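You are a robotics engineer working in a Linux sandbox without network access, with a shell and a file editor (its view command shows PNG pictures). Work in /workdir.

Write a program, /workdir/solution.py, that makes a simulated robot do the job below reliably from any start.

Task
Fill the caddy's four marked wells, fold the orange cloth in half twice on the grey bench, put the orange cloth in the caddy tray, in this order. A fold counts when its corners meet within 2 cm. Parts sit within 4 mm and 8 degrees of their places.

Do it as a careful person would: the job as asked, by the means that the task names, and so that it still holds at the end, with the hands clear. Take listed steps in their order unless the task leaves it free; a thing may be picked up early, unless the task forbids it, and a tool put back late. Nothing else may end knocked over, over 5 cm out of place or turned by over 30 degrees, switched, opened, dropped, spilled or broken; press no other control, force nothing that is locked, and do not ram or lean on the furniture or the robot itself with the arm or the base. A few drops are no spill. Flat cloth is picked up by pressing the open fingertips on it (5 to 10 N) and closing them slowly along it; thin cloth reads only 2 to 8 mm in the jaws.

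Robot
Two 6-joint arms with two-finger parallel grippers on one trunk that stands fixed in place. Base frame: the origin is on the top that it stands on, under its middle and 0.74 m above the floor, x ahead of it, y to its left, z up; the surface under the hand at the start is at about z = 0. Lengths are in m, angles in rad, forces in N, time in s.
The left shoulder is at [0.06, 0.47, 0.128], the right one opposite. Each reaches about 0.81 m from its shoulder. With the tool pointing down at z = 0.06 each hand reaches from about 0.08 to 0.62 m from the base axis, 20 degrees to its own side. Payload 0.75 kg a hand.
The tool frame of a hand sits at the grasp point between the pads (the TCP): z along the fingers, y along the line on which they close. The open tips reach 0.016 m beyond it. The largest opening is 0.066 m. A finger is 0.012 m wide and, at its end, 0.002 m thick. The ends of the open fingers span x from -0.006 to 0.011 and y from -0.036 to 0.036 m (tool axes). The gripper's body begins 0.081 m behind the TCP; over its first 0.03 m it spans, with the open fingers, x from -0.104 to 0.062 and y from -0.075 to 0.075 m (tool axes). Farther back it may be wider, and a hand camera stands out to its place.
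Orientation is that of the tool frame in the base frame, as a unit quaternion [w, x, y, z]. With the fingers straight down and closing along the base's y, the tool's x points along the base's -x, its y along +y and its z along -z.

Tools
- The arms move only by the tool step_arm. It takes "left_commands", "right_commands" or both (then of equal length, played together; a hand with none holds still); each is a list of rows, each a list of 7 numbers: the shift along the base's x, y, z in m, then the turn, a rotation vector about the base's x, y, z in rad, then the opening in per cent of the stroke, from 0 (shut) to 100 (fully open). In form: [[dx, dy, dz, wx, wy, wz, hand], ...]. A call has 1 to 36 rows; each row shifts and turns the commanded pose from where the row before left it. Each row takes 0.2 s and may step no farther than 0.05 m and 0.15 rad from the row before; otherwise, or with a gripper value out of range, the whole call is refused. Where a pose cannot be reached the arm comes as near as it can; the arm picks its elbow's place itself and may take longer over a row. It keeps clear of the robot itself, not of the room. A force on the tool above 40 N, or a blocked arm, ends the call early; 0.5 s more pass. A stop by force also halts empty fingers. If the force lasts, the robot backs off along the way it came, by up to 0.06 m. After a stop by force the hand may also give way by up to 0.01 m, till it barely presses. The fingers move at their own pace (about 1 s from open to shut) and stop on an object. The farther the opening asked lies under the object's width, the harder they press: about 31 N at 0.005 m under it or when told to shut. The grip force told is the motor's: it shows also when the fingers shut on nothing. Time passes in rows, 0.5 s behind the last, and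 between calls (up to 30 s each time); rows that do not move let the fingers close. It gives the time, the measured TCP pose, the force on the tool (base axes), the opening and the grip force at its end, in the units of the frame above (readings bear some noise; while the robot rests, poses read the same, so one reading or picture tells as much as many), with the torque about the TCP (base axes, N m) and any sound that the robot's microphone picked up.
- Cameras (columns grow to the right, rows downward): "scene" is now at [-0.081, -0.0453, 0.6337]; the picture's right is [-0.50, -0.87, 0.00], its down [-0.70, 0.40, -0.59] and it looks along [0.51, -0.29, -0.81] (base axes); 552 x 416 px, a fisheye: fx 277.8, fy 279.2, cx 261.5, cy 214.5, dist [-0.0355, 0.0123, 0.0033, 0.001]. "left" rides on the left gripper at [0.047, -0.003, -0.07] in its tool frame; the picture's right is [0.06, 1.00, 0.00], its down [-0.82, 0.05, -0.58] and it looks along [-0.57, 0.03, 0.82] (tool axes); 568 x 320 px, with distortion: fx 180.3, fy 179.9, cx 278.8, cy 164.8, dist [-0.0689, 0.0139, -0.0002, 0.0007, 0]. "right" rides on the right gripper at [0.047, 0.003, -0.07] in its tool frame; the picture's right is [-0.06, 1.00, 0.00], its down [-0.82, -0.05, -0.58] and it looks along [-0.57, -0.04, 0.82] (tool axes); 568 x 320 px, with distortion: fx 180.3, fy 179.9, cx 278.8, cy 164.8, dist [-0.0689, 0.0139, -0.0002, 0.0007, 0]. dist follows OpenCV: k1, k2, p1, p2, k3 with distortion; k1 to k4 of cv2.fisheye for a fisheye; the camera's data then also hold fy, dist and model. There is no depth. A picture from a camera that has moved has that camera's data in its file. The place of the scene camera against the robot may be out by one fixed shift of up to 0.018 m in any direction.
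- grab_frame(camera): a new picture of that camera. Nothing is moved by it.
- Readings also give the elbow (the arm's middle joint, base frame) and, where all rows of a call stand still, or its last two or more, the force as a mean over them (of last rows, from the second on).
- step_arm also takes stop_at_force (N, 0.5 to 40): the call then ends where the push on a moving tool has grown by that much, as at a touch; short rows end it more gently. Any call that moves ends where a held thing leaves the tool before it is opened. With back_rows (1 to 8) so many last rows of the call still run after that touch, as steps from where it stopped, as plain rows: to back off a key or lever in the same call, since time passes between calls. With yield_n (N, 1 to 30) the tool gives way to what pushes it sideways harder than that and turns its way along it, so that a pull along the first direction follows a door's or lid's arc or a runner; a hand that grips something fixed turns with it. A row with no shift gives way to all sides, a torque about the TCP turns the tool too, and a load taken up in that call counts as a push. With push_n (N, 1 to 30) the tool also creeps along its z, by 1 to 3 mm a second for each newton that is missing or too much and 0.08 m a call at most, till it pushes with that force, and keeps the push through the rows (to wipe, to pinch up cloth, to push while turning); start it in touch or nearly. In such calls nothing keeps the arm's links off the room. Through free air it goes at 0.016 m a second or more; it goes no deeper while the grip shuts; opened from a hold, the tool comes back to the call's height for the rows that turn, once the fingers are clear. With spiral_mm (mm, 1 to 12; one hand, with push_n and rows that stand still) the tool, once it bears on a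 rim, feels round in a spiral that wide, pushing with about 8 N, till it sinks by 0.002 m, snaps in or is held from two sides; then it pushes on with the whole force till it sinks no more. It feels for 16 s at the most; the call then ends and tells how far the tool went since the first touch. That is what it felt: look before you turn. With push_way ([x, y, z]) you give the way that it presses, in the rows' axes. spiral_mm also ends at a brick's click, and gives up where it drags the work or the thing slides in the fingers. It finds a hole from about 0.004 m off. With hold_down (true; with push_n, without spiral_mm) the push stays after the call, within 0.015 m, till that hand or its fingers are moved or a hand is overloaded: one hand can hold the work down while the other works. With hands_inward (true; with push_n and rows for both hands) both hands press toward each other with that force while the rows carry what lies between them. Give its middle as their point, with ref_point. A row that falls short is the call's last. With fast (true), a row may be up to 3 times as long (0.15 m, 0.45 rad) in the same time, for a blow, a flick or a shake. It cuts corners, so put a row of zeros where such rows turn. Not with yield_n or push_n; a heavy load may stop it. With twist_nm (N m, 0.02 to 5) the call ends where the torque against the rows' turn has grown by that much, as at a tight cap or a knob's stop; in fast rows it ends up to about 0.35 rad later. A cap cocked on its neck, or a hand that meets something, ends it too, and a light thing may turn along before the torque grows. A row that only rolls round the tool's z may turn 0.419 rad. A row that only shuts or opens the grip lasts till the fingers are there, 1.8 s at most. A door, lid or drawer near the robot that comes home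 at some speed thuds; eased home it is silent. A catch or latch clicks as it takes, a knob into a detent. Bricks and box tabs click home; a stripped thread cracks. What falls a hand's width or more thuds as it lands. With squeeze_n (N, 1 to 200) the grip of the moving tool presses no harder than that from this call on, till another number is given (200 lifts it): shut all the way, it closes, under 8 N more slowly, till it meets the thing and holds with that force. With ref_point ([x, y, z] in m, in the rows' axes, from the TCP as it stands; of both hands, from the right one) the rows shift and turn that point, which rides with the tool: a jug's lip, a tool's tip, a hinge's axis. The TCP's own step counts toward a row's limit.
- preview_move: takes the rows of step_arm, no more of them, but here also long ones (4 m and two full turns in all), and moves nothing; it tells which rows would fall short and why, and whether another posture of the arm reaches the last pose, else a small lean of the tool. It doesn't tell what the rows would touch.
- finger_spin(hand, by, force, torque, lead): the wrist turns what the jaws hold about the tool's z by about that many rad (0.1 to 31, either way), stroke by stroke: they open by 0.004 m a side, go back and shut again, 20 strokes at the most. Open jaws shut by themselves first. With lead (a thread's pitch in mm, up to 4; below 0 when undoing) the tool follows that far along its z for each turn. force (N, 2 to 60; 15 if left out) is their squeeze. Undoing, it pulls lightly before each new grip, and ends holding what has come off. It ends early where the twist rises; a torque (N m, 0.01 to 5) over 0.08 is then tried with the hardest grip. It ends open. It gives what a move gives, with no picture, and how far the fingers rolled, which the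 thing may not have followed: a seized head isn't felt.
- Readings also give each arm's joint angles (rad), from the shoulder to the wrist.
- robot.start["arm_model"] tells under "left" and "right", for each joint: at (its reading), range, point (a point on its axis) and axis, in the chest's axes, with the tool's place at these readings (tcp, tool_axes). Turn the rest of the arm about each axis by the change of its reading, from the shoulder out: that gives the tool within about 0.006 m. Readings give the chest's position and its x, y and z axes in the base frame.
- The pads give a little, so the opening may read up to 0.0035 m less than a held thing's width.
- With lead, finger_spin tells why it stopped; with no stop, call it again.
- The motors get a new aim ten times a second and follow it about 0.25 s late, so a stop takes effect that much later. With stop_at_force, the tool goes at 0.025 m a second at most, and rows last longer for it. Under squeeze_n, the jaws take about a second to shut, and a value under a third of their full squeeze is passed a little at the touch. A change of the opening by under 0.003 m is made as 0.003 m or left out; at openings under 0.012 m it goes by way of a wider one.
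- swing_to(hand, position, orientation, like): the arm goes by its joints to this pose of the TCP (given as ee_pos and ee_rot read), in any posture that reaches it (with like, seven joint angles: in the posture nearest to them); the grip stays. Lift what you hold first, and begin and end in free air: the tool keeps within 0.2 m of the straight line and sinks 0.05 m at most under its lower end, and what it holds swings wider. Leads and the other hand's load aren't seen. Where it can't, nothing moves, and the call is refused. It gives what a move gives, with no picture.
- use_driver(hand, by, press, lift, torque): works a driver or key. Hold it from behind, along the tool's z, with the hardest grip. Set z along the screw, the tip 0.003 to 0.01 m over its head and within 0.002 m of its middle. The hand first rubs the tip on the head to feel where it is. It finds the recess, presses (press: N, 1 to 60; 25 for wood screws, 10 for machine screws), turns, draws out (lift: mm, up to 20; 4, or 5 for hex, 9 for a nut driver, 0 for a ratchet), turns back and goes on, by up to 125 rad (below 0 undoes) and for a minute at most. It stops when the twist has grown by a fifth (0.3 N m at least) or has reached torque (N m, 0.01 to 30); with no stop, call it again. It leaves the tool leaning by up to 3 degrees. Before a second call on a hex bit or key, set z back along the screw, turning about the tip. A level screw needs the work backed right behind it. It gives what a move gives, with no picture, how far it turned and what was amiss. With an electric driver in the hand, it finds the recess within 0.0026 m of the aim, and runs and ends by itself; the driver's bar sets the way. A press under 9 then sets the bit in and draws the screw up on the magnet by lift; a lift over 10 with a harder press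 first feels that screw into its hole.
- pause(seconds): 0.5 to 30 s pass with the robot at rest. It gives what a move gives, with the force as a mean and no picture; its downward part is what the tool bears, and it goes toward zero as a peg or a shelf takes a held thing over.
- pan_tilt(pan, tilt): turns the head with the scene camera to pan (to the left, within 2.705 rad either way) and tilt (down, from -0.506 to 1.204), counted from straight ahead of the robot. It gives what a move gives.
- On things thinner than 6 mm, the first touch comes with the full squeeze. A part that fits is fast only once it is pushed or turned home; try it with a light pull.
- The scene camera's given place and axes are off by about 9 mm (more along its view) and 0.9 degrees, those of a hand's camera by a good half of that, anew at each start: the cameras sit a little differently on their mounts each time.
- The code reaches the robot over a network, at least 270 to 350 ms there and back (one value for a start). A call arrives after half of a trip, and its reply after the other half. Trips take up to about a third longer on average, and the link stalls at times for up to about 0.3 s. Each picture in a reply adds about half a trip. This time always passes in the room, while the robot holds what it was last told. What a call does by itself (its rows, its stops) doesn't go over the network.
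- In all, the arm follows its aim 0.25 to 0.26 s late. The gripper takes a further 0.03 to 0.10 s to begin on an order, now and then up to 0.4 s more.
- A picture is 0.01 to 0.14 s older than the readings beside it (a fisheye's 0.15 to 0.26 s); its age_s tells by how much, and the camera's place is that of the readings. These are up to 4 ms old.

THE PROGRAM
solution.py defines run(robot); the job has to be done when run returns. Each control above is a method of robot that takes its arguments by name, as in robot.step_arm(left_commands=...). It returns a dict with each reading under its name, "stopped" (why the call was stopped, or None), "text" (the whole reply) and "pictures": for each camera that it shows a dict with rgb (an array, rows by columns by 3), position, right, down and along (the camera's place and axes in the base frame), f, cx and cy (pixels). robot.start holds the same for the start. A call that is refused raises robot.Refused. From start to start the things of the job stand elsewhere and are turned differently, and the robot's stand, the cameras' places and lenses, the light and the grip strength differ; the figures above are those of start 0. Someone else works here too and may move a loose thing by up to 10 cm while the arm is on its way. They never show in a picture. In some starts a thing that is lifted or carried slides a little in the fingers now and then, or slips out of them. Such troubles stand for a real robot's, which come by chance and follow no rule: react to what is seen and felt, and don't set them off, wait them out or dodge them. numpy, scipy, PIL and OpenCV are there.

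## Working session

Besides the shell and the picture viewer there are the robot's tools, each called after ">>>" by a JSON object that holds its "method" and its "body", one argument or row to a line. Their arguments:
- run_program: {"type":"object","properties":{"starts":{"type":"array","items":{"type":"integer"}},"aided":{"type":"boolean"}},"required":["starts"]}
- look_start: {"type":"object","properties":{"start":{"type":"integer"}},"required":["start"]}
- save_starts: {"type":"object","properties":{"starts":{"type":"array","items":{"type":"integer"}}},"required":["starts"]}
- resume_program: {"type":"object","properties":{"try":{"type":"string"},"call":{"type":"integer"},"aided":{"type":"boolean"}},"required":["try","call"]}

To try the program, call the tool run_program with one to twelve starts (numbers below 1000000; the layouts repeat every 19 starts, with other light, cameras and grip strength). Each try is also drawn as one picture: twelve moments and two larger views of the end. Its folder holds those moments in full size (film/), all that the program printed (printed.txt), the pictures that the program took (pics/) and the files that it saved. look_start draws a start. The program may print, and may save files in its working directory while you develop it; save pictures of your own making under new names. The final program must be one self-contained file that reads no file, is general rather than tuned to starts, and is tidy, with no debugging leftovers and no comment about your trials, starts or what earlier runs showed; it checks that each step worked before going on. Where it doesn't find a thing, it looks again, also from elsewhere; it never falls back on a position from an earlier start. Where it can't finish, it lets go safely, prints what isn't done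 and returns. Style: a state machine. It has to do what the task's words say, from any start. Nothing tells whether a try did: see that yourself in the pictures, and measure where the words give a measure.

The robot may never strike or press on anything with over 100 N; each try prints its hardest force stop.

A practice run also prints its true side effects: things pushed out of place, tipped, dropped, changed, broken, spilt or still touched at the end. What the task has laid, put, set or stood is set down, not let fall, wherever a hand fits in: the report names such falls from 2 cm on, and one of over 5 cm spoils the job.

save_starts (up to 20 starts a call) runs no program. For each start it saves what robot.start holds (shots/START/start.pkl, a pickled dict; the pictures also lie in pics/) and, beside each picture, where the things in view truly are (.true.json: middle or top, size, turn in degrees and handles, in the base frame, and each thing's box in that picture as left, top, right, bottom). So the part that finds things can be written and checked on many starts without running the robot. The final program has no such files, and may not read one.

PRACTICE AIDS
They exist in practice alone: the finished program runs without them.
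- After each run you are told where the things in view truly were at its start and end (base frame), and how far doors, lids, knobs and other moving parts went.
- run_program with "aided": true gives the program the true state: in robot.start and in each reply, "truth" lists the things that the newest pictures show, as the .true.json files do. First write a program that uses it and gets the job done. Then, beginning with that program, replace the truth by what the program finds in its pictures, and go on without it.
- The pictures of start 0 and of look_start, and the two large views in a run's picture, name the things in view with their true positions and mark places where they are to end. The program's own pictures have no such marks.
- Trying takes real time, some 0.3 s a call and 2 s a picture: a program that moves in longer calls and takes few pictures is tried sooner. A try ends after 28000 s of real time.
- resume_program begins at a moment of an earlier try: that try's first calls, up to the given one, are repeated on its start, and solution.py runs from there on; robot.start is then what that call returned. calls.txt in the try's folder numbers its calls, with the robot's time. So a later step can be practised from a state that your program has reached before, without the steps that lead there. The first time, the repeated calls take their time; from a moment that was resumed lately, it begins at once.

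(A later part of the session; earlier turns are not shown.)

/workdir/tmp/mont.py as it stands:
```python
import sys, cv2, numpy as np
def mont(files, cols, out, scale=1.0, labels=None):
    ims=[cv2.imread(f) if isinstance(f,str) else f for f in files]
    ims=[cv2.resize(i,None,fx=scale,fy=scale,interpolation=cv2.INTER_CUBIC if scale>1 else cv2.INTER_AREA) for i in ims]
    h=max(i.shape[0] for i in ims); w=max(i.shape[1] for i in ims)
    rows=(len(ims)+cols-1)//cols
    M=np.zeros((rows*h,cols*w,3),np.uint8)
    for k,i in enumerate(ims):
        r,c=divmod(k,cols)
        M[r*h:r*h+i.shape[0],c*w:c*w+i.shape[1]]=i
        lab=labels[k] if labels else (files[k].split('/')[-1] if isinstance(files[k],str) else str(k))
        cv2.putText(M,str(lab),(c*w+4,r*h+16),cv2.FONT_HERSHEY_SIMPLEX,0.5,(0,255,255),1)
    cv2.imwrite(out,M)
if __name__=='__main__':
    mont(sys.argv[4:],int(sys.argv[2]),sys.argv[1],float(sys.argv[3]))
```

View /workdir/tmp/a.png

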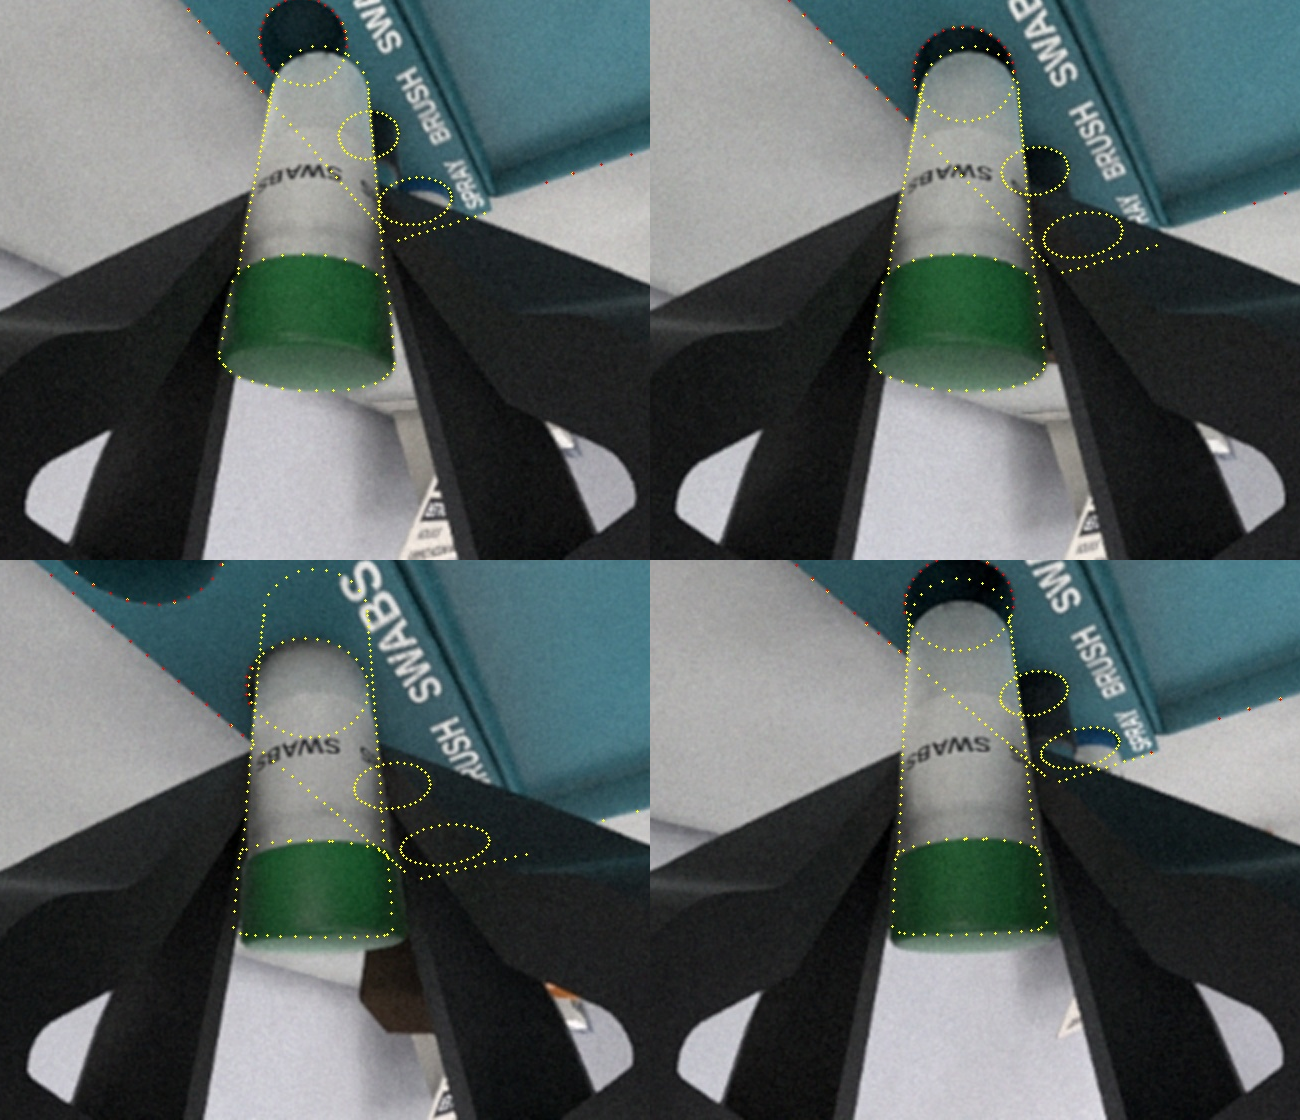

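```bash
cd /workdir; ls -t tmp/*.py | head -60 | xargs -n1 basename | tr '\n' ' '; grep -l 'data.pkl' tmp/*.py | head -20; ls runs/076_start14/pics | head -8; cat dev/p1_base.py | sed -n 1,232p
```

```text
t_sides.py x_v.py e1.py w.py p1.py k2.py f2.py k.py tl.py e.py carry.py jv.py t5.py off.py raw.py after.py q.py t2.py t1.py ds.py rounds.py tr.py ed.py j2.py j1.py t4.py t3.py ld.py fing2.py fing.py cadcal.py col.py arm.py rect.py v.py mont.py tmp/arm.py
tmp/cadcal.py
tmp/ds.py
tmp/fing.py
tmp/j1.py
tmp/ld.py
tmp/raw.py
tmp/rect.py
tmp/t1.py
000_left.json
000_left.png
000_right.json
000_right.png
000_scene.json
000_scene.png
004_scene.json
004_scene.png
"""Fill the caddy's wells, fold the cloth twice and lay it in the caddy's tray."""
from collections import Counter, namedtuple
from contextlib import suppress
from itertools import permutations, product

import cv2
import numpy as np
from scipy.ndimage import gaussian_filter1d, maximum_filter1d
from scipy.spatial.transform import Rotation

# ---------------------------------------------------------------- geometry

UP = np.array([0.0, 0.0, 1.0])
HANDS = ("left", "right")
SHOULDER = {"left": np.array([0.06, 0.47, 0.128]), "right": np.array([0.06, -0.47, 0.128])}
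UPPER_ARM, FOREARM, WRIST_TO_TCP = 0.3059, 0.3, 0.2
ROCK = 0.09                                 # how far a hand is rocked to find how level its jaws are
SLACK = np.array([0.015, 0.045, 0.03, 0.012, 0.018, 0.016])     # more than friction lets each joint trail by
STROKE = 0.066
TIP = np.array([0.003, 0.0, 0.016])         # middle of the fingertips, tool axes
WALL_X, TALL = 0.72, 0.5
POLE = np.array([[0.0, 0.0, 0.045, TALL]])  # the head's pole as an obstacle: x, y, radius, top


def first(pair):
    return pair[0]


def unit(v):
    return v / (np.linalg.norm(v, axis=-1, keepdims=True) + 1e-12)


def wrap(angle):
    return (angle + np.pi) % (2 * np.pi) - np.pi


def level(v, z=0.0):
    """The same place on the bench, at height z."""
    return np.array([v[0], v[1], z])


def way(angle):
    return np.array([np.cos(angle), np.sin(angle), 0.0])


def bearing(v):
    return np.arctan2(v[1], v[0])


def turn(rotvec):
    return Rotation.from_rotvec(rotvec).as_matrix()


def turn_between(start, end):
    return Rotation.from_matrix(end @ start.T).as_rotvec()


def tool_axes(yaw, lean=0.0, toward=None):
    """Fingers down, the camera facing along yaw, then the fingers leant toward a bearing."""
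    toward = yaw if toward is None else toward
    return turn(lean * way(toward - np.pi / 2)) @ turn(yaw * UP) @ np.diag([-1.0, 1.0, -1.0])


def lean_of(axes):
    return np.arccos(min(-axes[2, 2], 1.0))


def other_hand(hand):
    return HANDS[1 - HANDS.index(hand)]


def outward(hand, point):
    return bearing(point - SHOULDER[hand])


def reachable(hand, point, axes, span=0.585):
    """Whether the arm holds this pose elbow-up, clear of its joint limits and of a straight wrist."""
    wrist = point - WRIST_TO_TCP * axes[:, 2] - SHOULDER[hand]
    reach = np.linalg.norm(wrist)
    past_pole = np.clip(-SHOULDER[hand][:2] @ wrist[:2] / (wrist[:2] @ wrist[:2]), 0, 1) * wrist + SHOULDER[hand]
    if not 0.17 < reach < span or np.linalg.norm(past_pole[:2]) < 0.11:
        return False
    slope = np.arctan2(np.hypot(wrist[0], wrist[1]), wrist[2])
    fore = slope + np.arccos((FOREARM ** 2 + reach ** 2 - UPPER_ARM ** 2) / (2 * FOREARM * reach))
    m = (turn(bearing(wrist) * UP) @ turn([0, fore, 0])).T @ axes
    roll, pitch, spin = np.arctan2(m[1, 2], m[0, 2]), lean_of(-m), np.arctan2(m[2, 1], -m[2, 0])
    return abs(bearing(wrist)) < 2.2 and abs(roll) < 1.5 and 0.25 < pitch < 2.1 and abs(spin) < 2.85


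def within_reach(hand, point, axes, span=0.592):
    """The pose, with the fingers leant outward as far as the arm needs to get to the point."""
    out = point - SHOULDER[hand]
    for _ in range(30):
        if np.linalg.norm(out - WRIST_TO_TCP * axes[:, 2]) > span:
            axes = turn(0.04 * np.cross(axes[:, 2], unit(out))) @ axes
    return point, axes


# ---------------------------------------------------------------- pictures

# hue range in degrees, least saturation, range of brightness (the bench has 1)
COLOURS = {
    "teal": (178, 201, 0.25, 0.0, 1.2),
    "blue": (203, 222, 0.30, 0.3, 1.6),
    "green": (115, 155, 0.30, 0.25, 1.4),
    "red": (-10, 13, 0.35, 0.3, 1.5),
    "brown": (12, 40, 0.22, 0.15, 0.66),
    "orange": (16, 38, 0.30, 0.15, 2.0),
}


class View:
    """One picture with its camera model; the colours are balanced so that the bench is white."""

    def __init__(self, shot):
        self.origin = np.array(shot["position"], float)
        self.axes = np.array([shot["right"], shot["down"], shot["along"]], float)
        self.focal = np.array([shot["f"], shot["fy"]])
        self.centre = np.array([shot["cx"], shot["cy"]])
        self.dist = np.array(shot["dist"], float)
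        self.fisheye = shot["model"] == "fisheye"
        rgb = np.asarray(shot["rgb"], np.float32)
        self.height, self.width = rgb.shape[:2]
        some = rgb[::3, ::3].reshape(-1, 3)
        top = some.max(1)
        grey = some[(top > 90) & (top < 250) & (some.min(1) > 0.68 * top)]
        self.rgb = rgb / (np.median(grey, 0) if len(grey) > 50 else np.float32(170))
        self.hue, self.sat, self.val = cv2.split(
            cv2.cvtColor(cv2.GaussianBlur(self.rgb, (0, 0), 0.8), cv2.COLOR_RGB2HSV))
        self.free = np.ones((self.height, self.width), bool)        # pixels that nothing known covers

    def mask(self, colour, strict=1.0):
        if colour == "white":
            return (self.sat < 0.2) & (self.val > 0.55)
        if colour == "black":
            return (self.sat < 0.3) & (self.val < 0.5)
        low, high, sat, dark, bright = COLOURS[colour]
        tinted = ((self.hue - low) % 360 < high - low) & (self.sat > strict * sat)
        return tinted & (self.val > dark) & (self.val < bright)

    def project(self, points):
        local = (np.asarray(points) - self.origin) @ self.axes.T
        xy = local[..., :2] / np.maximum(local[..., 2:], 1e-3)
        r2 = (xy ** 2).sum(-1, keepdims=True)
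        k = self.dist
        if self.fisheye:
            r = np.sqrt(r2) + 1e-9
            t = np.arctan(r)
            xy = xy * t * np.polyval([*k[::-1], 1.0], t * t) / r
        else:
            r2 = np.minimum(r2, 6.0)
            skew = 2 * xy * (xy @ k[[3, 2]])[..., None] + r2 * k[[3, 2]]
            xy = xy * (1 + r2 * (k[0] + r2 * (k[1] + r2 * k[4]))) + skew
        return xy * self.focal + self.centre

    def rays(self, pixels):
        pixels = np.asarray(pixels, float).reshape(-1, 1, 2)
        matrix = np.diag([*self.focal, 1.0])
        matrix[:2, 2] = self.centre
        undo = cv2.fisheye.undistortPoints if self.fisheye else cv2.undistortPoints
        xy = undo(pixels, matrix, self.dist).reshape(-1, 2)
        return unit(np.c_[xy, np.ones(len(xy))] @ self.axes)

    def on_plane(self, pixels, z=0.0):
        rays = self.rays(pixels)
        return self.origin + rays * ((z - self.origin[2]) / np.minimum(rays[:, 2:], -0.05))

    def inside(self, pixels, margin=2):
        return ((pixels >= margin) & (pixels < np.array([self.width, self.height]) - 1 - margin)).all(-1)

    def sample(self, image, pixels):
        """Values of an image at a two-dimensional array of pixel positions; 0 beyond the picture."""
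        pixels = np.asarray(pixels, np.float32)
        return cv2.remap(image.astype(np.float32), pixels[..., 0], pixels[..., 1], cv2.INTER_LINEAR)

    def holds(self, mask, pixels):
        return self.sample(mask, pixels[None])[0] > 0.5

    def snap(self, signal, pixels, normals, reach):
        """Moves each pixel along its normal to where the signal falls most steeply; also gives that fall."""
        steps = np.arange(-reach - 1.0, reach + 1.25, 0.5)
        along = normals[:, ::-1] * [1, -1]
        lines = pixels[:, None] + steps[:, None] * normals[:, None]
        profile = sum(self.sample(signal, lines + side * along[:, None]) for side in (-1, 0, 1)) / 3
        fall = profile[:, :-3] - profile[:, 3:]
        fall = np.linalg.norm(fall, axis=-1) if fall.ndim == 3 else fall
        middle = steps[:-3] + 0.75
        best = (fall * (1 - 0.4 * (middle / reach) ** 2))[:, 1:-1].argmax(1) + 1
        before, peak, after = (fall[np.arange(len(best)), best + i] for i in (-1, 0, 1))
        shift = np.clip(0.5 * (after - before) / np.maximum(2 * peak - before - after, 1e-6), -1, 1)
        return pixels + (middle[best] + 0.5 * shift)[:, None] * normals, peak

    def normals(self, points, tangents, away):
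        """Picture normals of edges through points, on the side to which away points."""
        pixels = self.project(points)
        normals = unit(self.project(points + 1e-3 * tangents) - pixels)[:, ::-1] * [1, -1]
        side = ((self.project(points + 1e-3 * away) - pixels) * normals).sum(1, keepdims=True)
        return pixels, normals * np.where(side < 0, -1, 1)


class Plan:
    """A square grid over a level plane, onto which pictures are laid out as seen from above."""

    def __init__(self, middle, half, cell, z=0.0):
        self.cell, self.size = cell, 2 * int(half / cell) + 1
        self.corner = np.array(middle[:2]) - cell * (self.size // 2)
        grid = np.stack(np.meshgrid(*[np.arange(self.size)] * 2), -1)
        self.points = np.dstack([self.place(grid), np.full(grid.shape[:2], z)])

    def place(self, cells):
        return self.corner + np.asarray(cells) * self.cell

    def cells(self, points):
        return (np.asarray(points)[..., :2] - self.corner) / self.cell

    def lay(self, view, image):
        return view.sample(image, view.project(self.points))

    def fill(self, polygon):
        image = np.zeros((self.size, self.size), np.uint8)
        return cv2.fillPoly(image, [np.int32(np.round(16 * self.cells(polygon)))], 1, shift=4)


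def hull(points):
    return cv2.convexHull(np.float32(points)[:, :2].copy())[:, 0].astype(float)


def ring(count, start=0.0, end=2 * np.pi):
    angles = start + (np.arange(count) + 0.5) * (end - start) / count
    return np.c_[np.cos(angles), np.sin(angles), np.zeros(count)]
```

```bash
cd /workdir; cat dev/p3_arms.py; grep -v '^T ' runs/076_start15/log.txt | cut -c1-200 | grep -E 'STATE|OFFSET|see_caddy|see_held|plan|!!|caddy|STOP' | sed -n '30,130p'
```

```text
# ---------------------------------------------------------------- the robot

class Setback(Exception):
    """A step did not go as planned."""


class Arms:
    """Moves the soft arms to absolute poses, closing the loop on their readings, and takes pictures."""

    def __init__(self, robot):
        self.robot, self.reply = robot, robot.start
        self.pose, self.opening, self.mount, self.offsets = {}, {}, {}, {}
        self.take(robot.start)
        self.aim = dict(self.pose)
        for hand in HANDS:
            tcp, axes = self.pose[hand]
            view = View(robot.start["pictures"][hand])
            self.opening[hand] = STROKE if self.gap(hand) > 0.05 else 0.0
            self.mount[hand] = ((view.origin - tcp) @ axes, view.axes @ axes)
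            self.offsets[hand] = [finger_offset(view, tcp, axes, self.gap(hand))]

    def take(self, reply):
        self.reply = reply
        for hand in HANDS:
            w, x, y, z = reply[hand + "_ee_rot"]
            self.pose[hand] = (np.array(reply[hand + "_ee_pos"], float), Rotation.from_quat([x, y, z, w]).as_matrix())

    def gap(self, hand):
        return self.reply[hand + "_finger_gap"]

    def squeeze(self, hand):
        return self.reply[hand + "_finger_force"]

    def point(self, hand, local):
        tcp, axes = self.pose[hand]
        return tcp + axes @ local

    def play(self, rows, **options):
        """Plays rows of (shift, turn, opening in m); a stop that was not asked for is a setback."""
        for begin in range(0, len(next(iter(rows.values()))), 36):
            commands = {hand + "_commands": [[*map(float, row[:6]), float(np.clip(100 * row[6] / STROKE, 0, 100))]
                                             for row in rows[hand][begin:begin + 36]] for hand in rows}
            self.take(self.robot.step_arm(**commands, **options))
            if self.reply["stopped"]:
                log("STOP", self.reply["stopped"])  #D
                self.aim.update({hand: self.pose[hand] for hand in rows})
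                if "spiral_mm" in options:
                    return
                raise Setback(self.reply["stopped"])

    def move(self, paths, step=0.04, trust=0.5, rest=0, **options):
        """Runs each hand through its list of poses. The share trust of the present lag is taken to last."""
        rows = {hand: [] for hand in paths}
        for hand in paths:
            (aim, axes), (tcp, read) = self.aim[hand], self.pose[hand]
            self.aim[hand] = (aim + trust * (tcp - aim), turn(trust * turn_between(axes, read)) @ axes)
        for goals in zip(*paths.values()):
            goals = [within_reach(hand, *goal) for hand, goal in zip(paths, goals)]
            legs = {hand: np.r_[goal - self.aim[hand][0], turn_between(self.aim[hand][1], axes)]
                    for hand, (goal, axes) in zip(paths, goals)}
            count = 1 + int(max(max(np.linalg.norm(leg[:3]) / step, np.linalg.norm(leg[3:]) / 0.14)
                                for leg in legs.values()))
            for hand, goal in zip(paths, goals):
                rows[hand] += [np.r_[legs[hand] / count, self.opening[hand]]] * count
                self.aim[hand] = goal
        for hand in paths:
            rows[hand] += [np.r_[np.zeros(6), self.opening[hand]]] * rest
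        self.play(rows, **options)
        for hand in paths: log("   move", hand, self.aim[hand][0], "lag", (1000 * (self.pose[hand][0] - self.aim[hand][0])).round(1), np.degrees(turn_between(self.aim[hand][1], self.pose[hand][1])).round(1), "F", self.reply[hand + "_wrist_force"], self.gap(hand), self.squeeze(hand))  #D
        if any(np.linalg.norm(self.aim[hand][0] - self.pose[hand][0]) > 0.05 for hand in paths):
            log(self.reply["text"])  #D
            self.aim.update({hand: self.pose[hand] for hand in paths})
            raise Setback("the arm fell short of its aim")

    def shift(self, shifts, step=0.04, **options):
        """Shifts the command of each hand by so much, whatever its lag."""
        self.move({hand: [(self.aim[hand][0] + by, self.aim[hand][1])] for hand, by in shifts.items()},
                  step=step, trust=0.0, **options)

    def jacobian(self, hand):
        """The shift and turn of the tool (rows) for a turn of each joint (columns)."""
        (tcp, axes), elbow = self.pose[hand], np.array(self.reply[hand + "_elbow"])
        wrist = tcp - WRIST_TO_TCP * axes[:, 2]
        fore, across = unit(wrist - elbow), way(outward(hand, wrist) + np.pi / 2)
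        joints = ((UP, SHOULDER[hand]), (across, SHOULDER[hand]), (across, elbow),
                  (fore, wrist), (unit(np.cross(fore, axes[:, 2])), wrist), (axes[:, 2], wrist))
        return np.array([np.r_[np.cross(axis, tcp - point), axis] for axis, point in joints]).T

    def run_up(self, hand, by):
        """Poses to the command shifted by so much, with each joint arriving the way it turns when the tool sinks."""
        jacobian, (aim, axes) = self.jacobian(hand), self.aim[hand]
        sides = np.sign(np.linalg.lstsq(jacobian, np.r_[-UP, 0, 0, 0], rcond=None)[0] + [0.2, 9, 0, 0.1, 0, 0.1])
        back = -jacobian @ (sides * SLACK)
        return [(aim + by + back[:3], turn(back[3:]) @ axes)] * 2 + [(aim + by, axes)]

    def settle(self, goals, local, tolerance, tries=3, run_up=False):
        """Nudges the hands until the point local (tool axes) of each reads at its goal.

        A run-up takes the play out of the joints, so that the hand can go on straight down from there."""
        for attempt in range(tries):
            misses = {hand: goal - self.point(hand, local) for hand, goal in goals.items()}
            log("   settle", [(1000 * m).round(1) for m in misses.values()])  #D
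            if all(np.linalg.norm(miss / tolerance) < 1 for miss in misses.values()) and (attempt or not run_up):
                return
            misses = {hand: miss * min(1, 0.02 / np.linalg.norm(miss)) for hand, miss in misses.items()}
            if run_up:
                self.move({hand: self.run_up(hand, miss) for hand, miss in misses.items()}, 0.014, 0.0)
            else:
                self.shift(misses, 0.008)

    def grip(self, openings, rows=1):
        """Changes the openings over so many rows."""
        self.work_jaws({hand: np.linspace(self.opening[hand], goal, rows + 1)[1:] for hand, goal in openings.items()})

    def work_jaws(self, ramps, shifts=None, turns=None, **options):
        """Takes the jaws of each hand through a series of openings, with a shift and a turn of the fingertips for each."""
        rows = {hand: np.c_[np.zeros((len(ramp) + 1, 6)), [*ramp, ramp[-1]]] for hand, ramp in ramps.items()}
        for hand, series in rows.items():
            aim, axes = self.aim[hand]
            series[:-1, 3:6] = turns[hand] if turns else 0.0
            series[:-1, :3] = np.cross(axes @ TIP, series[:-1, 3:6]) + (shifts[hand] if shifts else 0.0)
            self.aim[hand] = (aim + series[:, :3].sum(0), turn(series[:, 3:6].sum(0)) @ axes)
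            self.opening[hand] = ramps[hand][-1]
        self.play(rows, **options)
        for hand in ramps: log("   grip", hand, self.gap(hand), self.squeeze(hand), self.pose[hand][0], self.reply[hand + "_wrist_force"])  #D

    def touch(self, hands, force):
        """Lets the hands sink until they press down with that force."""
        for _ in range(12):
            before = {hand: self.pose[hand][0][2] for hand in hands}
            self.press({hand: [self.opening[hand]] * 3 for hand in hands}, force)
            if all(before[hand] - self.pose[hand][0][2] < 0.003 for hand in hands):
                return
        raise Setback("the hand found nothing to rest on")

    def press(self, ramps, force, **options):
        """Works the jaws while the hands keep pressing down."""
        try:
            self.work_jaws(ramps, push_n=force, push_way=[0, 0, -1], **options)
        finally:
            for hand in ramps:
                self.aim[hand] = (self.pose[hand][0] - (0 if self.reply["stopped"] else 0.008) * UP, self.aim[hand][1])

    def level_jaws(self, hands, force):
        """Rocks each hand both ways on its open fingertips, and leaves it where it stands lowest: on both of them."""
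        pivots = {hand: unit(np.cross(self.aim[hand][1][:, 1], UP)) for hand in hands}
        ramps, heights = {hand: [self.opening[hand]] * 3 for hand in hands}, []
        for angle in (-ROCK, 2 * ROCK):
            self.press(ramps, force, turns={hand: np.outer([0.5, 0.5, 0], angle * pivots[hand]) for hand in hands})
            heights.append({hand: self.point(hand, TIP)[2] for hand in hands})
        misses = {hand: np.clip((heights[0][hand] - heights[1][hand]) / self.opening[hand], -ROCK, ROCK) for hand in hands}
        self.press(ramps, force, turns={hand: np.outer([0.5, 0.5, 0], (misses[hand] - ROCK) * pivots[hand]) for hand in hands})
        for hand in hands: log("level", hand, [round(1000 * h[hand], 1) for h in heights], round(1000 * self.point(hand, TIP)[2], 1), "miss %.3f y_z %.3f" % (misses[hand], self.pose[hand][1][2, 1]))  #D

    def look(self, camera):
        """A picture; that of a hand has its mounting error taken out and the fingers marked."""
        view = View(self.robot.grab_frame(camera=camera)["pictures"][camera])
        if camera in HANDS:
            place, facing = self.mount[camera]
            axes = Rotation.from_matrix(view.axes.T @ facing).as_matrix()
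            tcp, offsets = view.origin - axes @ place, self.offsets[camera]
            self.pose[camera] = (tcp, axes)
            if len(offsets) < 3 and self.gap(camera) > STROKE - 0.001:
                offsets.append(finger_offset(view, tcp, axes, self.gap(camera)))
                log("offsets", offsets)  #D
            view.origin = view.origin - axes @ max(offsets, key=lambda offset: offset[1])[0]
            view.free = ~finger_cover(view, tcp, axes, self.gap(camera))
        return view

    def head(self, pan, tilt):
        self.take(self.robot.pan_tilt(pan=pan, tilt=tilt))


# ---------------------------------------------------------------- room for the hands

def hand_points(gap):
    """Points on the outside of a gripper with its camera (tool axes)."""
    sections = [(0.016, -0.002, 0.008, 0.002), (0.002, -0.008, 0.013, 0.007), (-0.012, -0.012, 0.016, 0.011),
                (-0.026, -0.016, 0.019, 0.016), (-0.04, -0.02, 0.023, 0.021), (-0.053, -0.024, 0.03, 0.034),
                (-0.07, -0.024, 0.03, 0.04)]
    fingers = [[x, side * (gap / 2 + y), z] for z, back, front, thick in sections
               for x in (back, front) for y in (0, thick) for side in (-1, 1)]
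    body = [[x, y, -0.085] for x in np.linspace(-0.104, 0.062, 8) for y in np.linspace(-0.075, 0.075, 7)
            if x > -0.05 or abs(y) < 0.03]
    camera = [[x, y, z] for x, z in ((0.035, -0.06), (0.05, -0.062), (0.066, -0.08)) for y in (-0.022, 0, 0.022)]
    return np.array(fingers + body + camera)


def clearance(points, obstacles):
    """Least distance of points from the bench's back wall and from obstacles, rows of (x, y, radius, top)."""
    beside = np.linalg.norm(points[:, None, :2] - obstacles[:, :2], axis=2) - obstacles[:, 2]
    above = points[:, 2:] - obstacles[:, 3]
    apart = np.where((beside > 0) & (above > 0), np.hypot(beside, above), np.maximum(beside, above))
    return min(apart.min(), WALL_X - points[:, 0].max())


def apart(left, right, margin=0.025):
    """Whether the two grippers keep clear of each other in these poses."""
    a, b = (tcp + hand_points(STROKE) @ axes.T for tcp, axes in (left, right))
    return np.linalg.norm(a[:, None] - b, axis=2).min() > margin


def spin_of(hand, pose):
    """How far the hand is turned from having its camera on the shoulder's side."""
    return wrap(bearing(np.cross(pose[1][:, 1], UP)) - outward(hand, pose[0]))


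def route(hand, start, goal, points, obstacles, margin=0.025):
    """Poses up, across and down that keep points (tool axes) clear of the obstacles and the wrist within its roll."""
    stops, spins = [start, goal], (spin_of(hand, start), spin_of(hand, goal))
    if abs(spins[0] - spins[1]) > 1.5:
        middle = (start[0] + goal[0]) / 2
        stops.insert(1, (middle, tool_axes(outward(hand, middle) + np.mean(spins), 0.2, outward(hand, middle))))
    sweep = np.vstack([a[0] + t * (b[0] - a[0]) + points @ (turn(t * turn_between(a[1], b[1])) @ a[1]).T
                       for a, b in zip(stops, stops[1:]) for t in np.linspace(0, 1, 14)])
    lift = max(0.0, margin - sweep[:, 2].min())
    for obstacle in obstacles[obstacles[:, 3] < TALL]:
        near = np.linalg.norm(sweep[:, :2] - obstacle[:2], axis=1) < obstacle[2] + margin
        lift = max(lift, obstacle[3] + margin - sweep[near, 2].min(initial=1.0))
    return [(point + lift * UP, axes) for point, axes in stops] + [goal]

#30 OFFSET [ -0.6  -0.4 -11.1] [ 0.4 -1.3]
#31 == STATE release_part 53.2 spray bottle
#33 == STATE survey 57.2 spray bottle
#36 overview caddy 0.7067134456963812
#36 == STATE choose_part 62.1 spray bottle
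#36 plan lens brush 2.249633247170109 right Pose(foot=array([ 0.4922, -0.2074,  0.004 ]), axis=array([0., 0., 1.]))
#36 == STATE approach_part 62.1 lens brush
#40 == STATE grip_part 70.5 lens brush
#43 == STATE carry_part 75.8 lens brush
#45 see_held 0.44 [ 6.7 -0.  51. ] -> [ 6.5 -0.3 51.8] [ -4.6   0.3 -57.1]
#47 see_held 0.36 [ 6.5 -0.3 51.8] -> [ 6.1  0.1 51.7] [ -4.2  -0.  -57.1]
#47 caddy search 0.3295745715799474 [ 0.003  -0.009  -0.0012]
#47 see_caddy 95 [ 0.485  -0.2248  0.0272] [-0.   0.4]
#48 == STATE align_part 87.1 lens brush
#49 see_held 0.3 [ 6.1  0.1 51.7] -> [ 6.1  0.1 51.7] [ -4.2  -0.  -57.1]
#49 see_caddy 86 [ 0.4855 -0.2246  0.0277] [-0.2  0.5]
#49 OFFSET [-3.3 -1.4 22.6] [0.4 0.5]
#53 see_held 0.36 [ 6.1  0.1 51.7] -> [ 6.1  0.1 51.7] [ -4.2  -0.  -57.1]
#53 see_caddy 80 [ 0.4853 -0.2245  0.0277] [-0.2  0.6]
#53 OFFSET [-0.4  0.3  4.4] [0.3 0.3]
#53 == STATE seat_part 95.3 lens brush
#55 see_held 0.25 [ 6.1  0.1 51.7] -> [-24.3   0.6  47.9] [ 22.9  -0.3 -52.5]
#55 see_caddy 74 [ 0.4853 -0.2241  0.028 ] [-0.2  0.6]
#55 OFFSET [-29.9   6.3  -5.5] [26.3 -5.5]
#56 == STATE align_part 102.3 lens brush
#57 see_held 0.31 [-24.3   0.6  47.9] -> [-24.3   0.6  47.9] [ 22.9  -0.3 -52.5]
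#57 see_caddy 81 [ 0.485  -0.2245  0.0281] [-0.2  0.6]
#57 OFFSET [-29.    2.2  15.9] [25.9 -3.6]
#62 see_held 0.06 [-24.3   0.6  47.9] -> [-24.3   0.6  47.9] [ 22.9  -0.3 -52.5]
#62 see_caddy 74 [ 0.4868 -0.2242  0.0287] [-0.3  0.7]
#62 OFFSET [-0.8 -1.9  3.7] [ 1.9 -2. ]
#66 see_held 0.06 [-24.3   0.6  47.9] -> [-24.3   0.6  47.9] [ 22.9  -0.3 -52.5]
#66 see_caddy 66 [ 0.4871 -0.2239  0.0289] [-0.3  0.7]
#66 OFFSET [-0.5 -0.6  5.5] [0.2 0.2]
#66 == STATE seat_part 119.0 lens brush
#67 STOP stopped in row 4 (right hand): it sank and bears again, or is held from two sides; the commanded pose is now the measured one
#68 see_held 0.24 [-24.3   0.6  47.9] -> [-24.3   0.6  47.9] [ 22.9  -0.3 -52.5]
#68 see_caddy 63 [ 0.4868 -0.2241  0.0291] [-0.3  0.7]
#68 OFFSET [  1.   -4.4 -12.6] [-0.2 -0.3]
#69 == STATE release_part 137.2 lens brush
#71 == STATE survey 140.7 lens brush
#74 overview caddy 0.640706164460167
#74 == STATE choose_part 146.5 lens brush
#74 plan swab tube 3.4516541895830715 right Pose(foot=array([ 0.4989, -0.2527,  0.004 ]), axis=array([0., 0., 1.]))
#74 == STATE approach_part 146.5 swab tube
#78 == STATE grip_part 158.0 swab tube
#81 == STATE carry_part 163.4 swab tube
#83 see_held 0.67 [ 2.1 -0.  53. ] -> [ 1.7 -0.3 53.4] [  1.    0.4 -57.3]
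#85 see_held 1.06 [ 1.7 -0.3 53.4] -> [ 1.7 -0.3 53.4] [  1.    0.4 -57.3]
#85 caddy search 0.413453234060632 [ 0.     -0.006  -0.0012]
#85 see_caddy 78 [ 0.4956 -0.27    0.0284] [-0.5  0.9]
#86 == STATE align_part 174.2 swab tube
#87 see_held 1.0 [ 1.7 -0.3 53.4] -> [ 1.7 -0.3 53.4] [  1.    0.4 -57.3]
#87 see_caddy 74 [ 0.496  -0.2696  0.0281] [-0.4  0.8]
#87 OFFSET [-3.1 -0.7 27.7] [0.7 0.1]
#91 see_held 0.88 [ 1.7 -0.3 53.4] -> [ 2.1  0.4 53.7] [ -0.2  -0.2 -57.3]
#91 see_caddy 0 [ 0.496  -0.2696  0.0281] [-0.4  0.8]
#91 OFFSET [-9.6 -5.1  1.8] [-1.1 -0.4]
#96 see_held 0.68 [ 2.1  0.4 53.7] -> [ 3.8 -0.2 54.2] [ -1.6   0.1 -57.3]
#96 see_caddy 0 [ 0.496  -0.2696  0.0281] [-0.4  0.8]
#96 OFFSET [0.4 1.1 3.4] [-0.7  0.8]
#96 == STATE seat_part 190.1 swab tube
#98 see_held 0.78 [ 3.8 -0.2 54.2] -> [ 3.8 -0.2 54.2] [ -1.6   0.1 -57.3]
#98 see_caddy 0 [ 0.496  -0.2696  0.0281] [-0.4  0.8]
#98 OFFSET [-1.1  5.   1.3] [-0.3 -0.3]
#99 == STATE align_part 195.5 swab tube
#100 see_held 0.99 [ 3.8 -0.2 54.2] -> [ 3.8 -0.2 54.2] [ -1.6   0.1 -57.3]
#100 see_caddy 44 [ 0.477  -0.2474  0.0283] [0.3 0.7]
#100 OFFSET [26.1 10.6 15.4] [-1.2  1.8]
#105 see_held 0.96 [ 3.8 -0.2 54.2] -> [ 3.8 -0.2 54.2] [ -1.6   0.1 -57.3]
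#105 see_caddy 0 [ 0.477  -0.2474  0.0283] [0.3 0.7]
#105 OFFSET [ 1.6 -4.7  1.2] [-0.2 -3.6]
#110 see_held 0.76 [ 3.8 -0.2 54.2] -> [ 3.8 -0.2 54.2] [ -1.6   0.1 -57.3]
#110 see_caddy 0 [ 0.477  -0.2474  0.0283] [0.3 0.7]
#110 OFFSET [-0.2  0.5  4.5] [0.2 2. ]
#110 == STATE seat_part 213.6 swab tube
#112 see_held 1.0 [ 3.8 -0.2 54.2] -> [ 4.   0.4 54.1] [ -2.1  -0.6 -57.3]
#112 see_caddy 0 [ 0.477  -0.2474  0.0283] [0.3 0.7]
#112 OFFSET [ 6.4 -4.5  0.8] [0.5 2.3]
#113 == STATE align_part 234.9 swab tube
#114 see_held 1.06 [ 4.   0.4 54.1] -> [ 4.   0.4 54.1] [ -2.1  -0.6 -57.3]
#114 see_caddy 54 [ 0.4485 -0.2398  0.0281] [0.2 0.7]
#114 OFFSET [21.7 12.7 21.9] [-0.1  5.1]
#119 see_held 0.75 [ 4.   0.4 54.1] -> [ 4.7 -0.2 54.1] [ -2.6  -0.1 -57.2]
#119 see_caddy 0 [ 0.4485 -0.2398  0.0281] [0.2 0.7]
#119 OFFSET [3.9 2.6 4. ] [-0.6 -5.5]
#123 see_held 0.76 [ 4.7 -0.2 54.1] -> [ 4.7 -0.2 54.1] [ -2.6  -0.1 -57.2]
#123 see_caddy 0 [ 0.4485 -0.2398  0.0281] [0.2 0.7]
#123 OFFSET [-0.5  0.8  3.4] [-0.   3.1]
#123 == STATE seat_part 249.9 swab tube
#125 see_held 0.6 [ 4.7 -0.2 54.1] -> [ 5.9  0.5 53.6] [ -4.3  -1.  -57.1]
#125 see_caddy 0 [ 0.4485 -0.2398  0.0281] [0.2 0.7]
#125 OFFSET [-1.5  1.9  0.2] [-0.8  3.7]
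#126 == STATE align_part 255.0 swab tube
#127 see_held 0.85 [ 5.9  0.5 53.6] -> [ 5.8  1.8 53.8] [ -4.4  -2.1 -57.1]
#127 see_caddy 4 [ 0.4593 -0.227   0.0274] [-0.   0.8]
#127 == STATE recover 255.0 swab tube
#130 see_held 0.96 [ 5.8  1.8 53.8] -> [ 7.2  1.2 53.4] [ -5.4  -1.7 -57. ]
#130 == STATE stand_part 258.8 swab tube
#132 see_held 0.74 [ 7.2  1.2 53.4] -> [ 7.2  1.2 53.4] [ -5.4  -1.7 -57. ]
#136 == STATE release_part 270.4 swab tube
```

```bash
cd /workdir; python - <<'E'
import cv2, numpy as np
ims=[cv2.imread(f'runs/076_start15/d{n:04d}.jpg') for n in (53,55,57,68,87,91)]
ims=[cv2.resize(im[0:640,250:900],None,fx=.7,fy=.7) for im in ims]
cv2.imwrite('tmp/a.png', np.vstack([np.hstack(ims[:3]),np.hstack(ims[3:])]))
E
cat tmp/raw.py; grep -v '^T ' runs/076_start15/log.txt | cut -c1-200 | grep -E '^#(5[3-9]|6[0-9]|7[0-4]|8[6-9]|9[0-6]) ' | grep -vE 'see_|locate|settle'
```

```text
# raw.py PREFIX cols scale start:n ... raw pictures by the log's call number
import sys,glob,pickle,os
sys.path.insert(0,'/workdir/tmp')
from mont import mont
pre,cols,scale=sys.argv[1:4]; fs=[];lb=[]
for a in sys.argv[4:]:
    s,ns=a.split(':'); r=f'/workdir/runs/{pre}_start{s}'; f=open(r+'/data.pkl','rb'); grabs=[]
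    try:
        while 1:
            d=pickle.load(f)
            if d['name']=='grab_frame': grabs.append(d['n'])
    except EOFError: pass
    pics=sorted(glob.glob(r+'/pics/*.png'),key=lambda x:int(os.path.basename(x).split('_')[0]))[-len(grabs):]
    for n in ns.split(','):
        i=min(range(len(grabs)),key=lambda i:abs(grabs[i]-int(n))); fs.append(pics[i]); lb.append(f'{s}:{grabs[i]}')
mont(fs,int(cols),'/workdir/tmp/a.png',float(scale),lb)
#53 OFFSET [-0.4  0.3  4.4] [0.3 0.3]
#53 == STATE seat_part 95.3 lens brush
#54    move right [ 0.4854 -0.2213  0.0681] lag [ 0.  -0.7  0.3] [ 0.1  0.2 -0.4] F [1.9, 0.3, 3.3] 0.0214 31.8
#55 OFFSET [-29.9   6.3  -5.5] [26.3 -5.5]
#56    move right [ 0.4854 -0.2213  0.1081] lag [ -2.5  -1.6 -18.3] [-0.9  2.  -0.1] F [1.3, 0.0, -6.6] 0.0214 32.4
#56 == STATE align_part 102.3 lens brush
#57 OFFSET [-29.    2.2  15.9] [25.9 -3.6]
#58    move right [ 0.485  -0.2278  0.0997] lag [ 0.3  1.6 14.2] [ 1.3 -0.8  1. ] F [-12.2, -9.2, -3.3] 0.0214 32.1
#59    move right [ 0.4843 -0.2299  0.0798] lag [ 2.7  1.  18. ] [ 1.1 -1.3  1.2] F [0.0, -0.6, 2.6] 0.0214 32.4
#60    move right [ 0.4812 -0.2299  0.0686] lag [ 3.4  1.1 18.5] [ 1.3 -1.6  1.2] F [-0.3, -0.9, 3.5] 0.0214 32.0
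#61    move right [ 0.4803 -0.2303  0.0681] lag [ 3.2  1.6 18.7] [ 1.1 -1.6  1.1] F [1.9, 1.7, 3.8] 0.0214 32.0
#62 OFFSET [-0.8 -1.9  3.7] [ 1.9 -2. ]
#63    move right [ 0.4868 -0.2265  0.1004] lag [-1.9 -1.6 -4.1] [ 0.2  0.7 -0.4] F [-12.3, -10.2, -3.1] 0.0214 32.1
#64    move right [ 0.4893 -0.2251  0.0915] lag [ 0.4 -0.7 -0.4] [0.2 0.1 0.1] F [-3.2, -2.4, 2.7] 0.0214 32.2
#65    move right [ 0.4866 -0.2261  0.0877] lag [ 0.  -0.6  0.9] [ 0.   0.2 -0.1] F [1.2, 1.9, 3.5] 0.0214 31.9
#66 OFFSET [-0.5 -0.6  5.5] [0.2 0.2]
#66 == STATE seat_part 119.0 lens brush
#67 STOP stopped in row 4 (right hand): it sank and bears again, or is held from two sides; the commanded pose is now the measured one
#67    grip right 0.0214 31.9 [ 0.4822 -0.2288  0.0704] [-2.2, -0.5, 0.8]
#67 SPIRAL t: 132.8
#68 OFFSET [  1.   -4.4 -12.6] [-0.2 -0.3]
#69    move right [ 0.4822 -0.2288  0.058 ] lag [ 4.8 -1.4  9. ] [ 0.3 -1.1 -0. ] F [8.8, 5.4, 9.8] 0.0214 31.8
#69 == STATE release_part 137.2 lens brush
#70    grip right 0.0357 0.0 [ 0.4836 -0.2291  0.0623] [-5.6, -3.8, 2.0]
#71    move right [ 0.4822 -0.2288  0.148 ] lag [  0.9   0.5 -11.6] [-0.6  1.4 -0.2] F [1.3, 1.1, -5.1] 0.0357 0.0
#71 == STATE survey 140.7 lens brush
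#72    move right [ 0.25 -0.47  0.25] lag [ 2.7  1.4 13.2] [-1.6 -0.5 -0.5] F [6.3, 0.9, 3.9] 0.0357 0.1
#74 overview caddy 0.640706164460167
#74 in_well spray bottle 0.7264101520051808
#74 in_well lens brush 0.15493961444105098
#74 lying (np.float64(0.14031620642907136), Pose(foot=array([0.2381, 0.1788, 0.0115]), axis=array([ 0.7934, -0.6088,  0.    ])))
#74 in_well swab tube 0.06703329553282816
#74 in_well air duster 0.049905528795814474
#74 == STATE choose_part 146.5 lens brush
#74 plan swab tube 3.4516541895830715 right Pose(foot=array([ 0.4989, -0.2527,  0.004 ]), axis=array([0., 0., 1.]))
#74 == STATE approach_part 146.5 swab tube
#86    move right [ 0.4952 -0.2662  0.1078] lag [-1.   1.7  1.8] [0.7 0.5 0. ] F [5.2, 2.0, 2.9] 0.0266 31.9
#86 == STATE align_part 174.2 swab tube
#87 OFFSET [-3.1 -0.7 27.7] [0.7 0.1]
#88    move right [ 0.4965 -0.269   0.088 ] lag [ 6.  -8.4 10.2] [ 0.7 -1.1 -0.9] F [0.5, -2.5, 6.6] 0.0266 31.8
#89    move right [ 0.4887 -0.2583  0.0762] lag [ 14.1 -20.3  11.9] [ 0.2 -1.7 -1.9] F [7.1, -3.0, 5.0] 0.0266 32.4
#90    move right [ 0.4803 -0.246   0.0745] lag [  8.4 -12.9   9.2] [ 0.1 -1.2 -1.1] F [3.4, -1.6, 7.3] 0.0266 32.0
#91 OFFSET [-9.6 -5.1  1.8] [-1.1 -0.4]
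#92    move right [ 0.4959 -0.2667  0.0997] lag [-9.8  7.9 -8.8] [-0.2  1.4  0.8] F [-8.8, -5.6, -3.0] 0.0266 31.9
#93    move right [ 0.5071 -0.2746  0.0956] lag [-7.8  9.6 -3.3] [0.4 1.1 1.1] F [1.0, 0.0, 4.1] 0.0266 31.7
#94    move right [ 0.5048 -0.2769  0.09  ] lag [-8.5  8.8 -2.9] [0.7 1.1 1.1] F [1.3, 0.3, 3.8] 0.0266 31.9
#95    move right [ 0.5055 -0.2764  0.0897] lag [-7.7  9.7 -3.9] [0.6 0.9 0.9] F [1.4, -0.2, 4.4] 0.0266 31.8
#96 OFFSET [0.4 1.1 3.4] [-0.7  0.8]
#96 == STATE seat_part 190.1 swab tube
```

View /workdir/tmp/a.png

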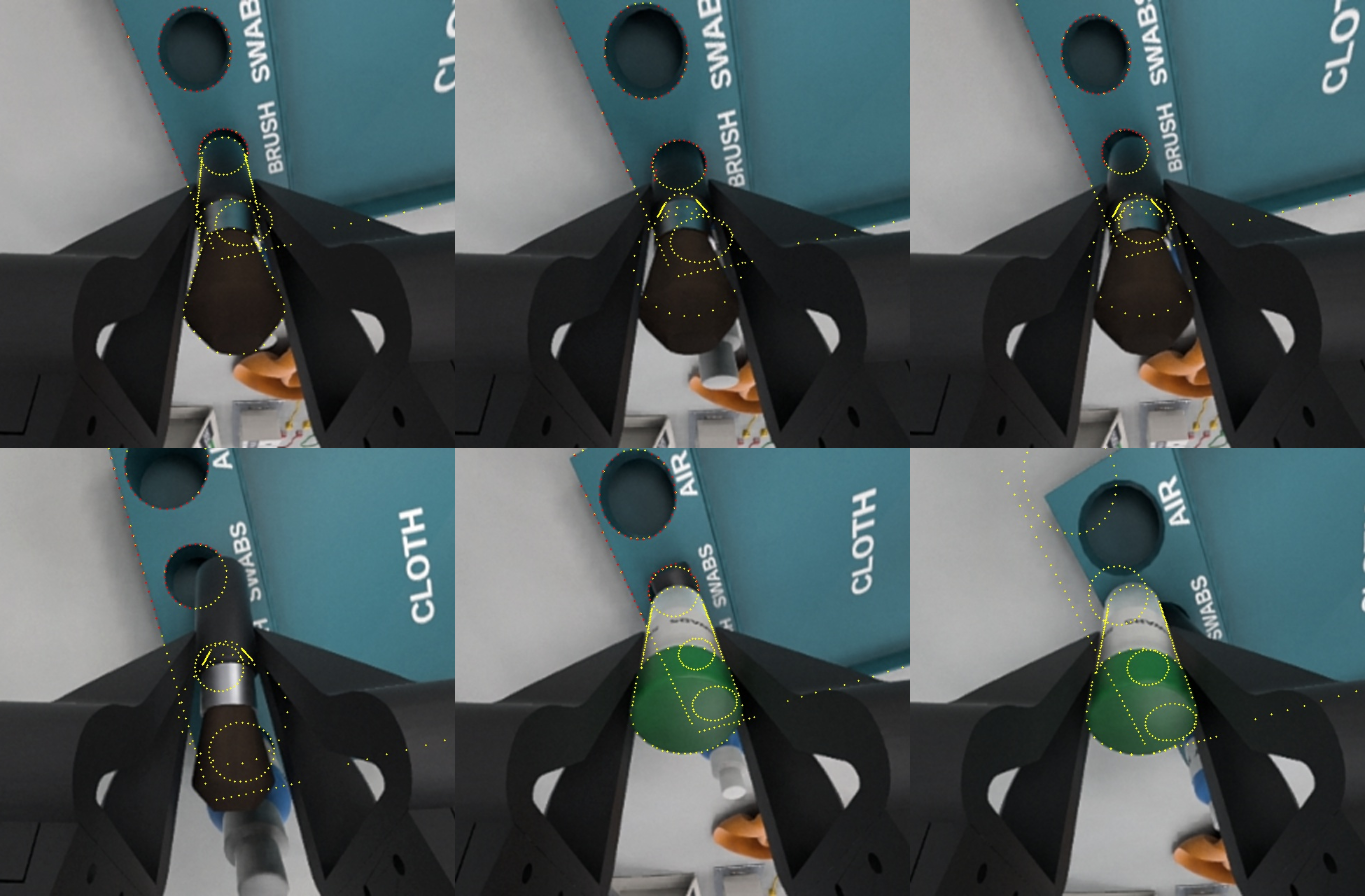

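```bash
cd /workdir; cat tmp/ld.py; cat tmp/ds.py | head -40; ls runs | sed 's/_start.*//' | sort | uniq -c | awk '$1>3' | tr '\n' ' '; for p in 056 058 060 062 064 076; do echo -n "$p: "; grep -c 'see_held' runs/${p}_start*/log.txt 2>/dev/null | sed 's/.*start//; s/\/log.txt//' | tr '\n' ' '; echo; done; cat runs/076_start15/pics/004_scene.json
```

```text
import sys,glob,pickle,json,time; sys.path.insert(0,'/workdir/tmp')
from mont import mont
for f in sorted(glob.glob('/workdir/dev/p[1-9]*.py')): exec(compile(open(f).read(),f,'exec'))
np.set_printoptions(precision=4,suppress=True,linewidth=200)
NAMES=['small spray bottle','lens brush','swab tube','air duster can']
def q2m(q): return Rotation.from_quat([*q[1:],q[0]]).as_matrix()
def frames(run):
    last=None
    for d in pickle.load(open(run+'/data.pkl','rb')):
        if 'left_ee_pos' in d['r']: last=d['r']
        if d['name']=='grab_frame':
            c=d['k']['camera']; yield c,d['r']['pictures'][c],last,d
def bgr(v): return np.ascontiguousarray(np.uint8(np.clip(v.rgb*170,0,255))[...,::-1])
def dots(im,px,c=(0,0,255),k=1):
    for p in px: cv2.circle(im,(int((p[0]+.5)*k),int((p[1]+.5)*k)),0 if k<2 else 1,c,-1)
# dataset of pictures (k-th grab_frame <-> k-th saved picture) with truth
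exec(open('/workdir/tmp/ld.py').read())
import os,re
from PIL import Image
def load(run):
    f=open(run+'/data.pkl','rb');L=[]
    while True:
        try:L.append(pickle.load(f))
        except EOFError:break
    return L
def shots(run, letter='s'):
    """yields n, camera, shot, truth, last readings for the debug pictures of that letter"""
    L=load(run); ns={int(x[-8:-4]) for x in glob.glob(run+f'/{letter}0*.jpg')}
    pics=sorted([p for p in glob.glob(run+'/pics/*.json') if 'true' not in p],key=lambda p:int(os.path.basename(p).split('_')[0]))
    js=[(p,json.load(open(p))) for p in pics if not os.path.basename(p).startswith('000')]
    k=0;last=None
    for d in L:
        if 'left_ee_pos' in d['r']: last=d['r']
        if d['name']=='grab_frame':
            c=d['k']['camera']; p=d['r']['pictures'][c]
            while k<len(js) and not(js[k][0].endswith(c+'.json') and np.allclose(js[k][1]['position'],p['position'],atol=2e-4)): k+=1
            if k>=len(js): return
            if d['n'] in ns: yield d['n'],c,dict(p,rgb=np.array(Image.open(js[k][0][:-4]+'png').convert('RGB'))),d['r'].get('truth'),last
            k+=1
def cloth(t): return next((x for x in t or [] if x['name']=='orange cloth'),None)
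      4 007       5 008       4 009       8 010       8 011       8 012       8 015       4 016      12 019      12 021      12 031      12 039      12 064      12 076 056: 0 
058: 0 
060: 0 
062: 0 
064: 0:21 1:25 10:36 11:28 13:32 2:26 3:29 4:26 5:24 6:27 8:27 9:25 
076: 1:22 11:29 12:38 14:85 15:67 16:30 17:28 18:24 2:26 5:29 7:27 9:27 cat: runs/076_start15/pics/004_scene.json: No such file or directory
```

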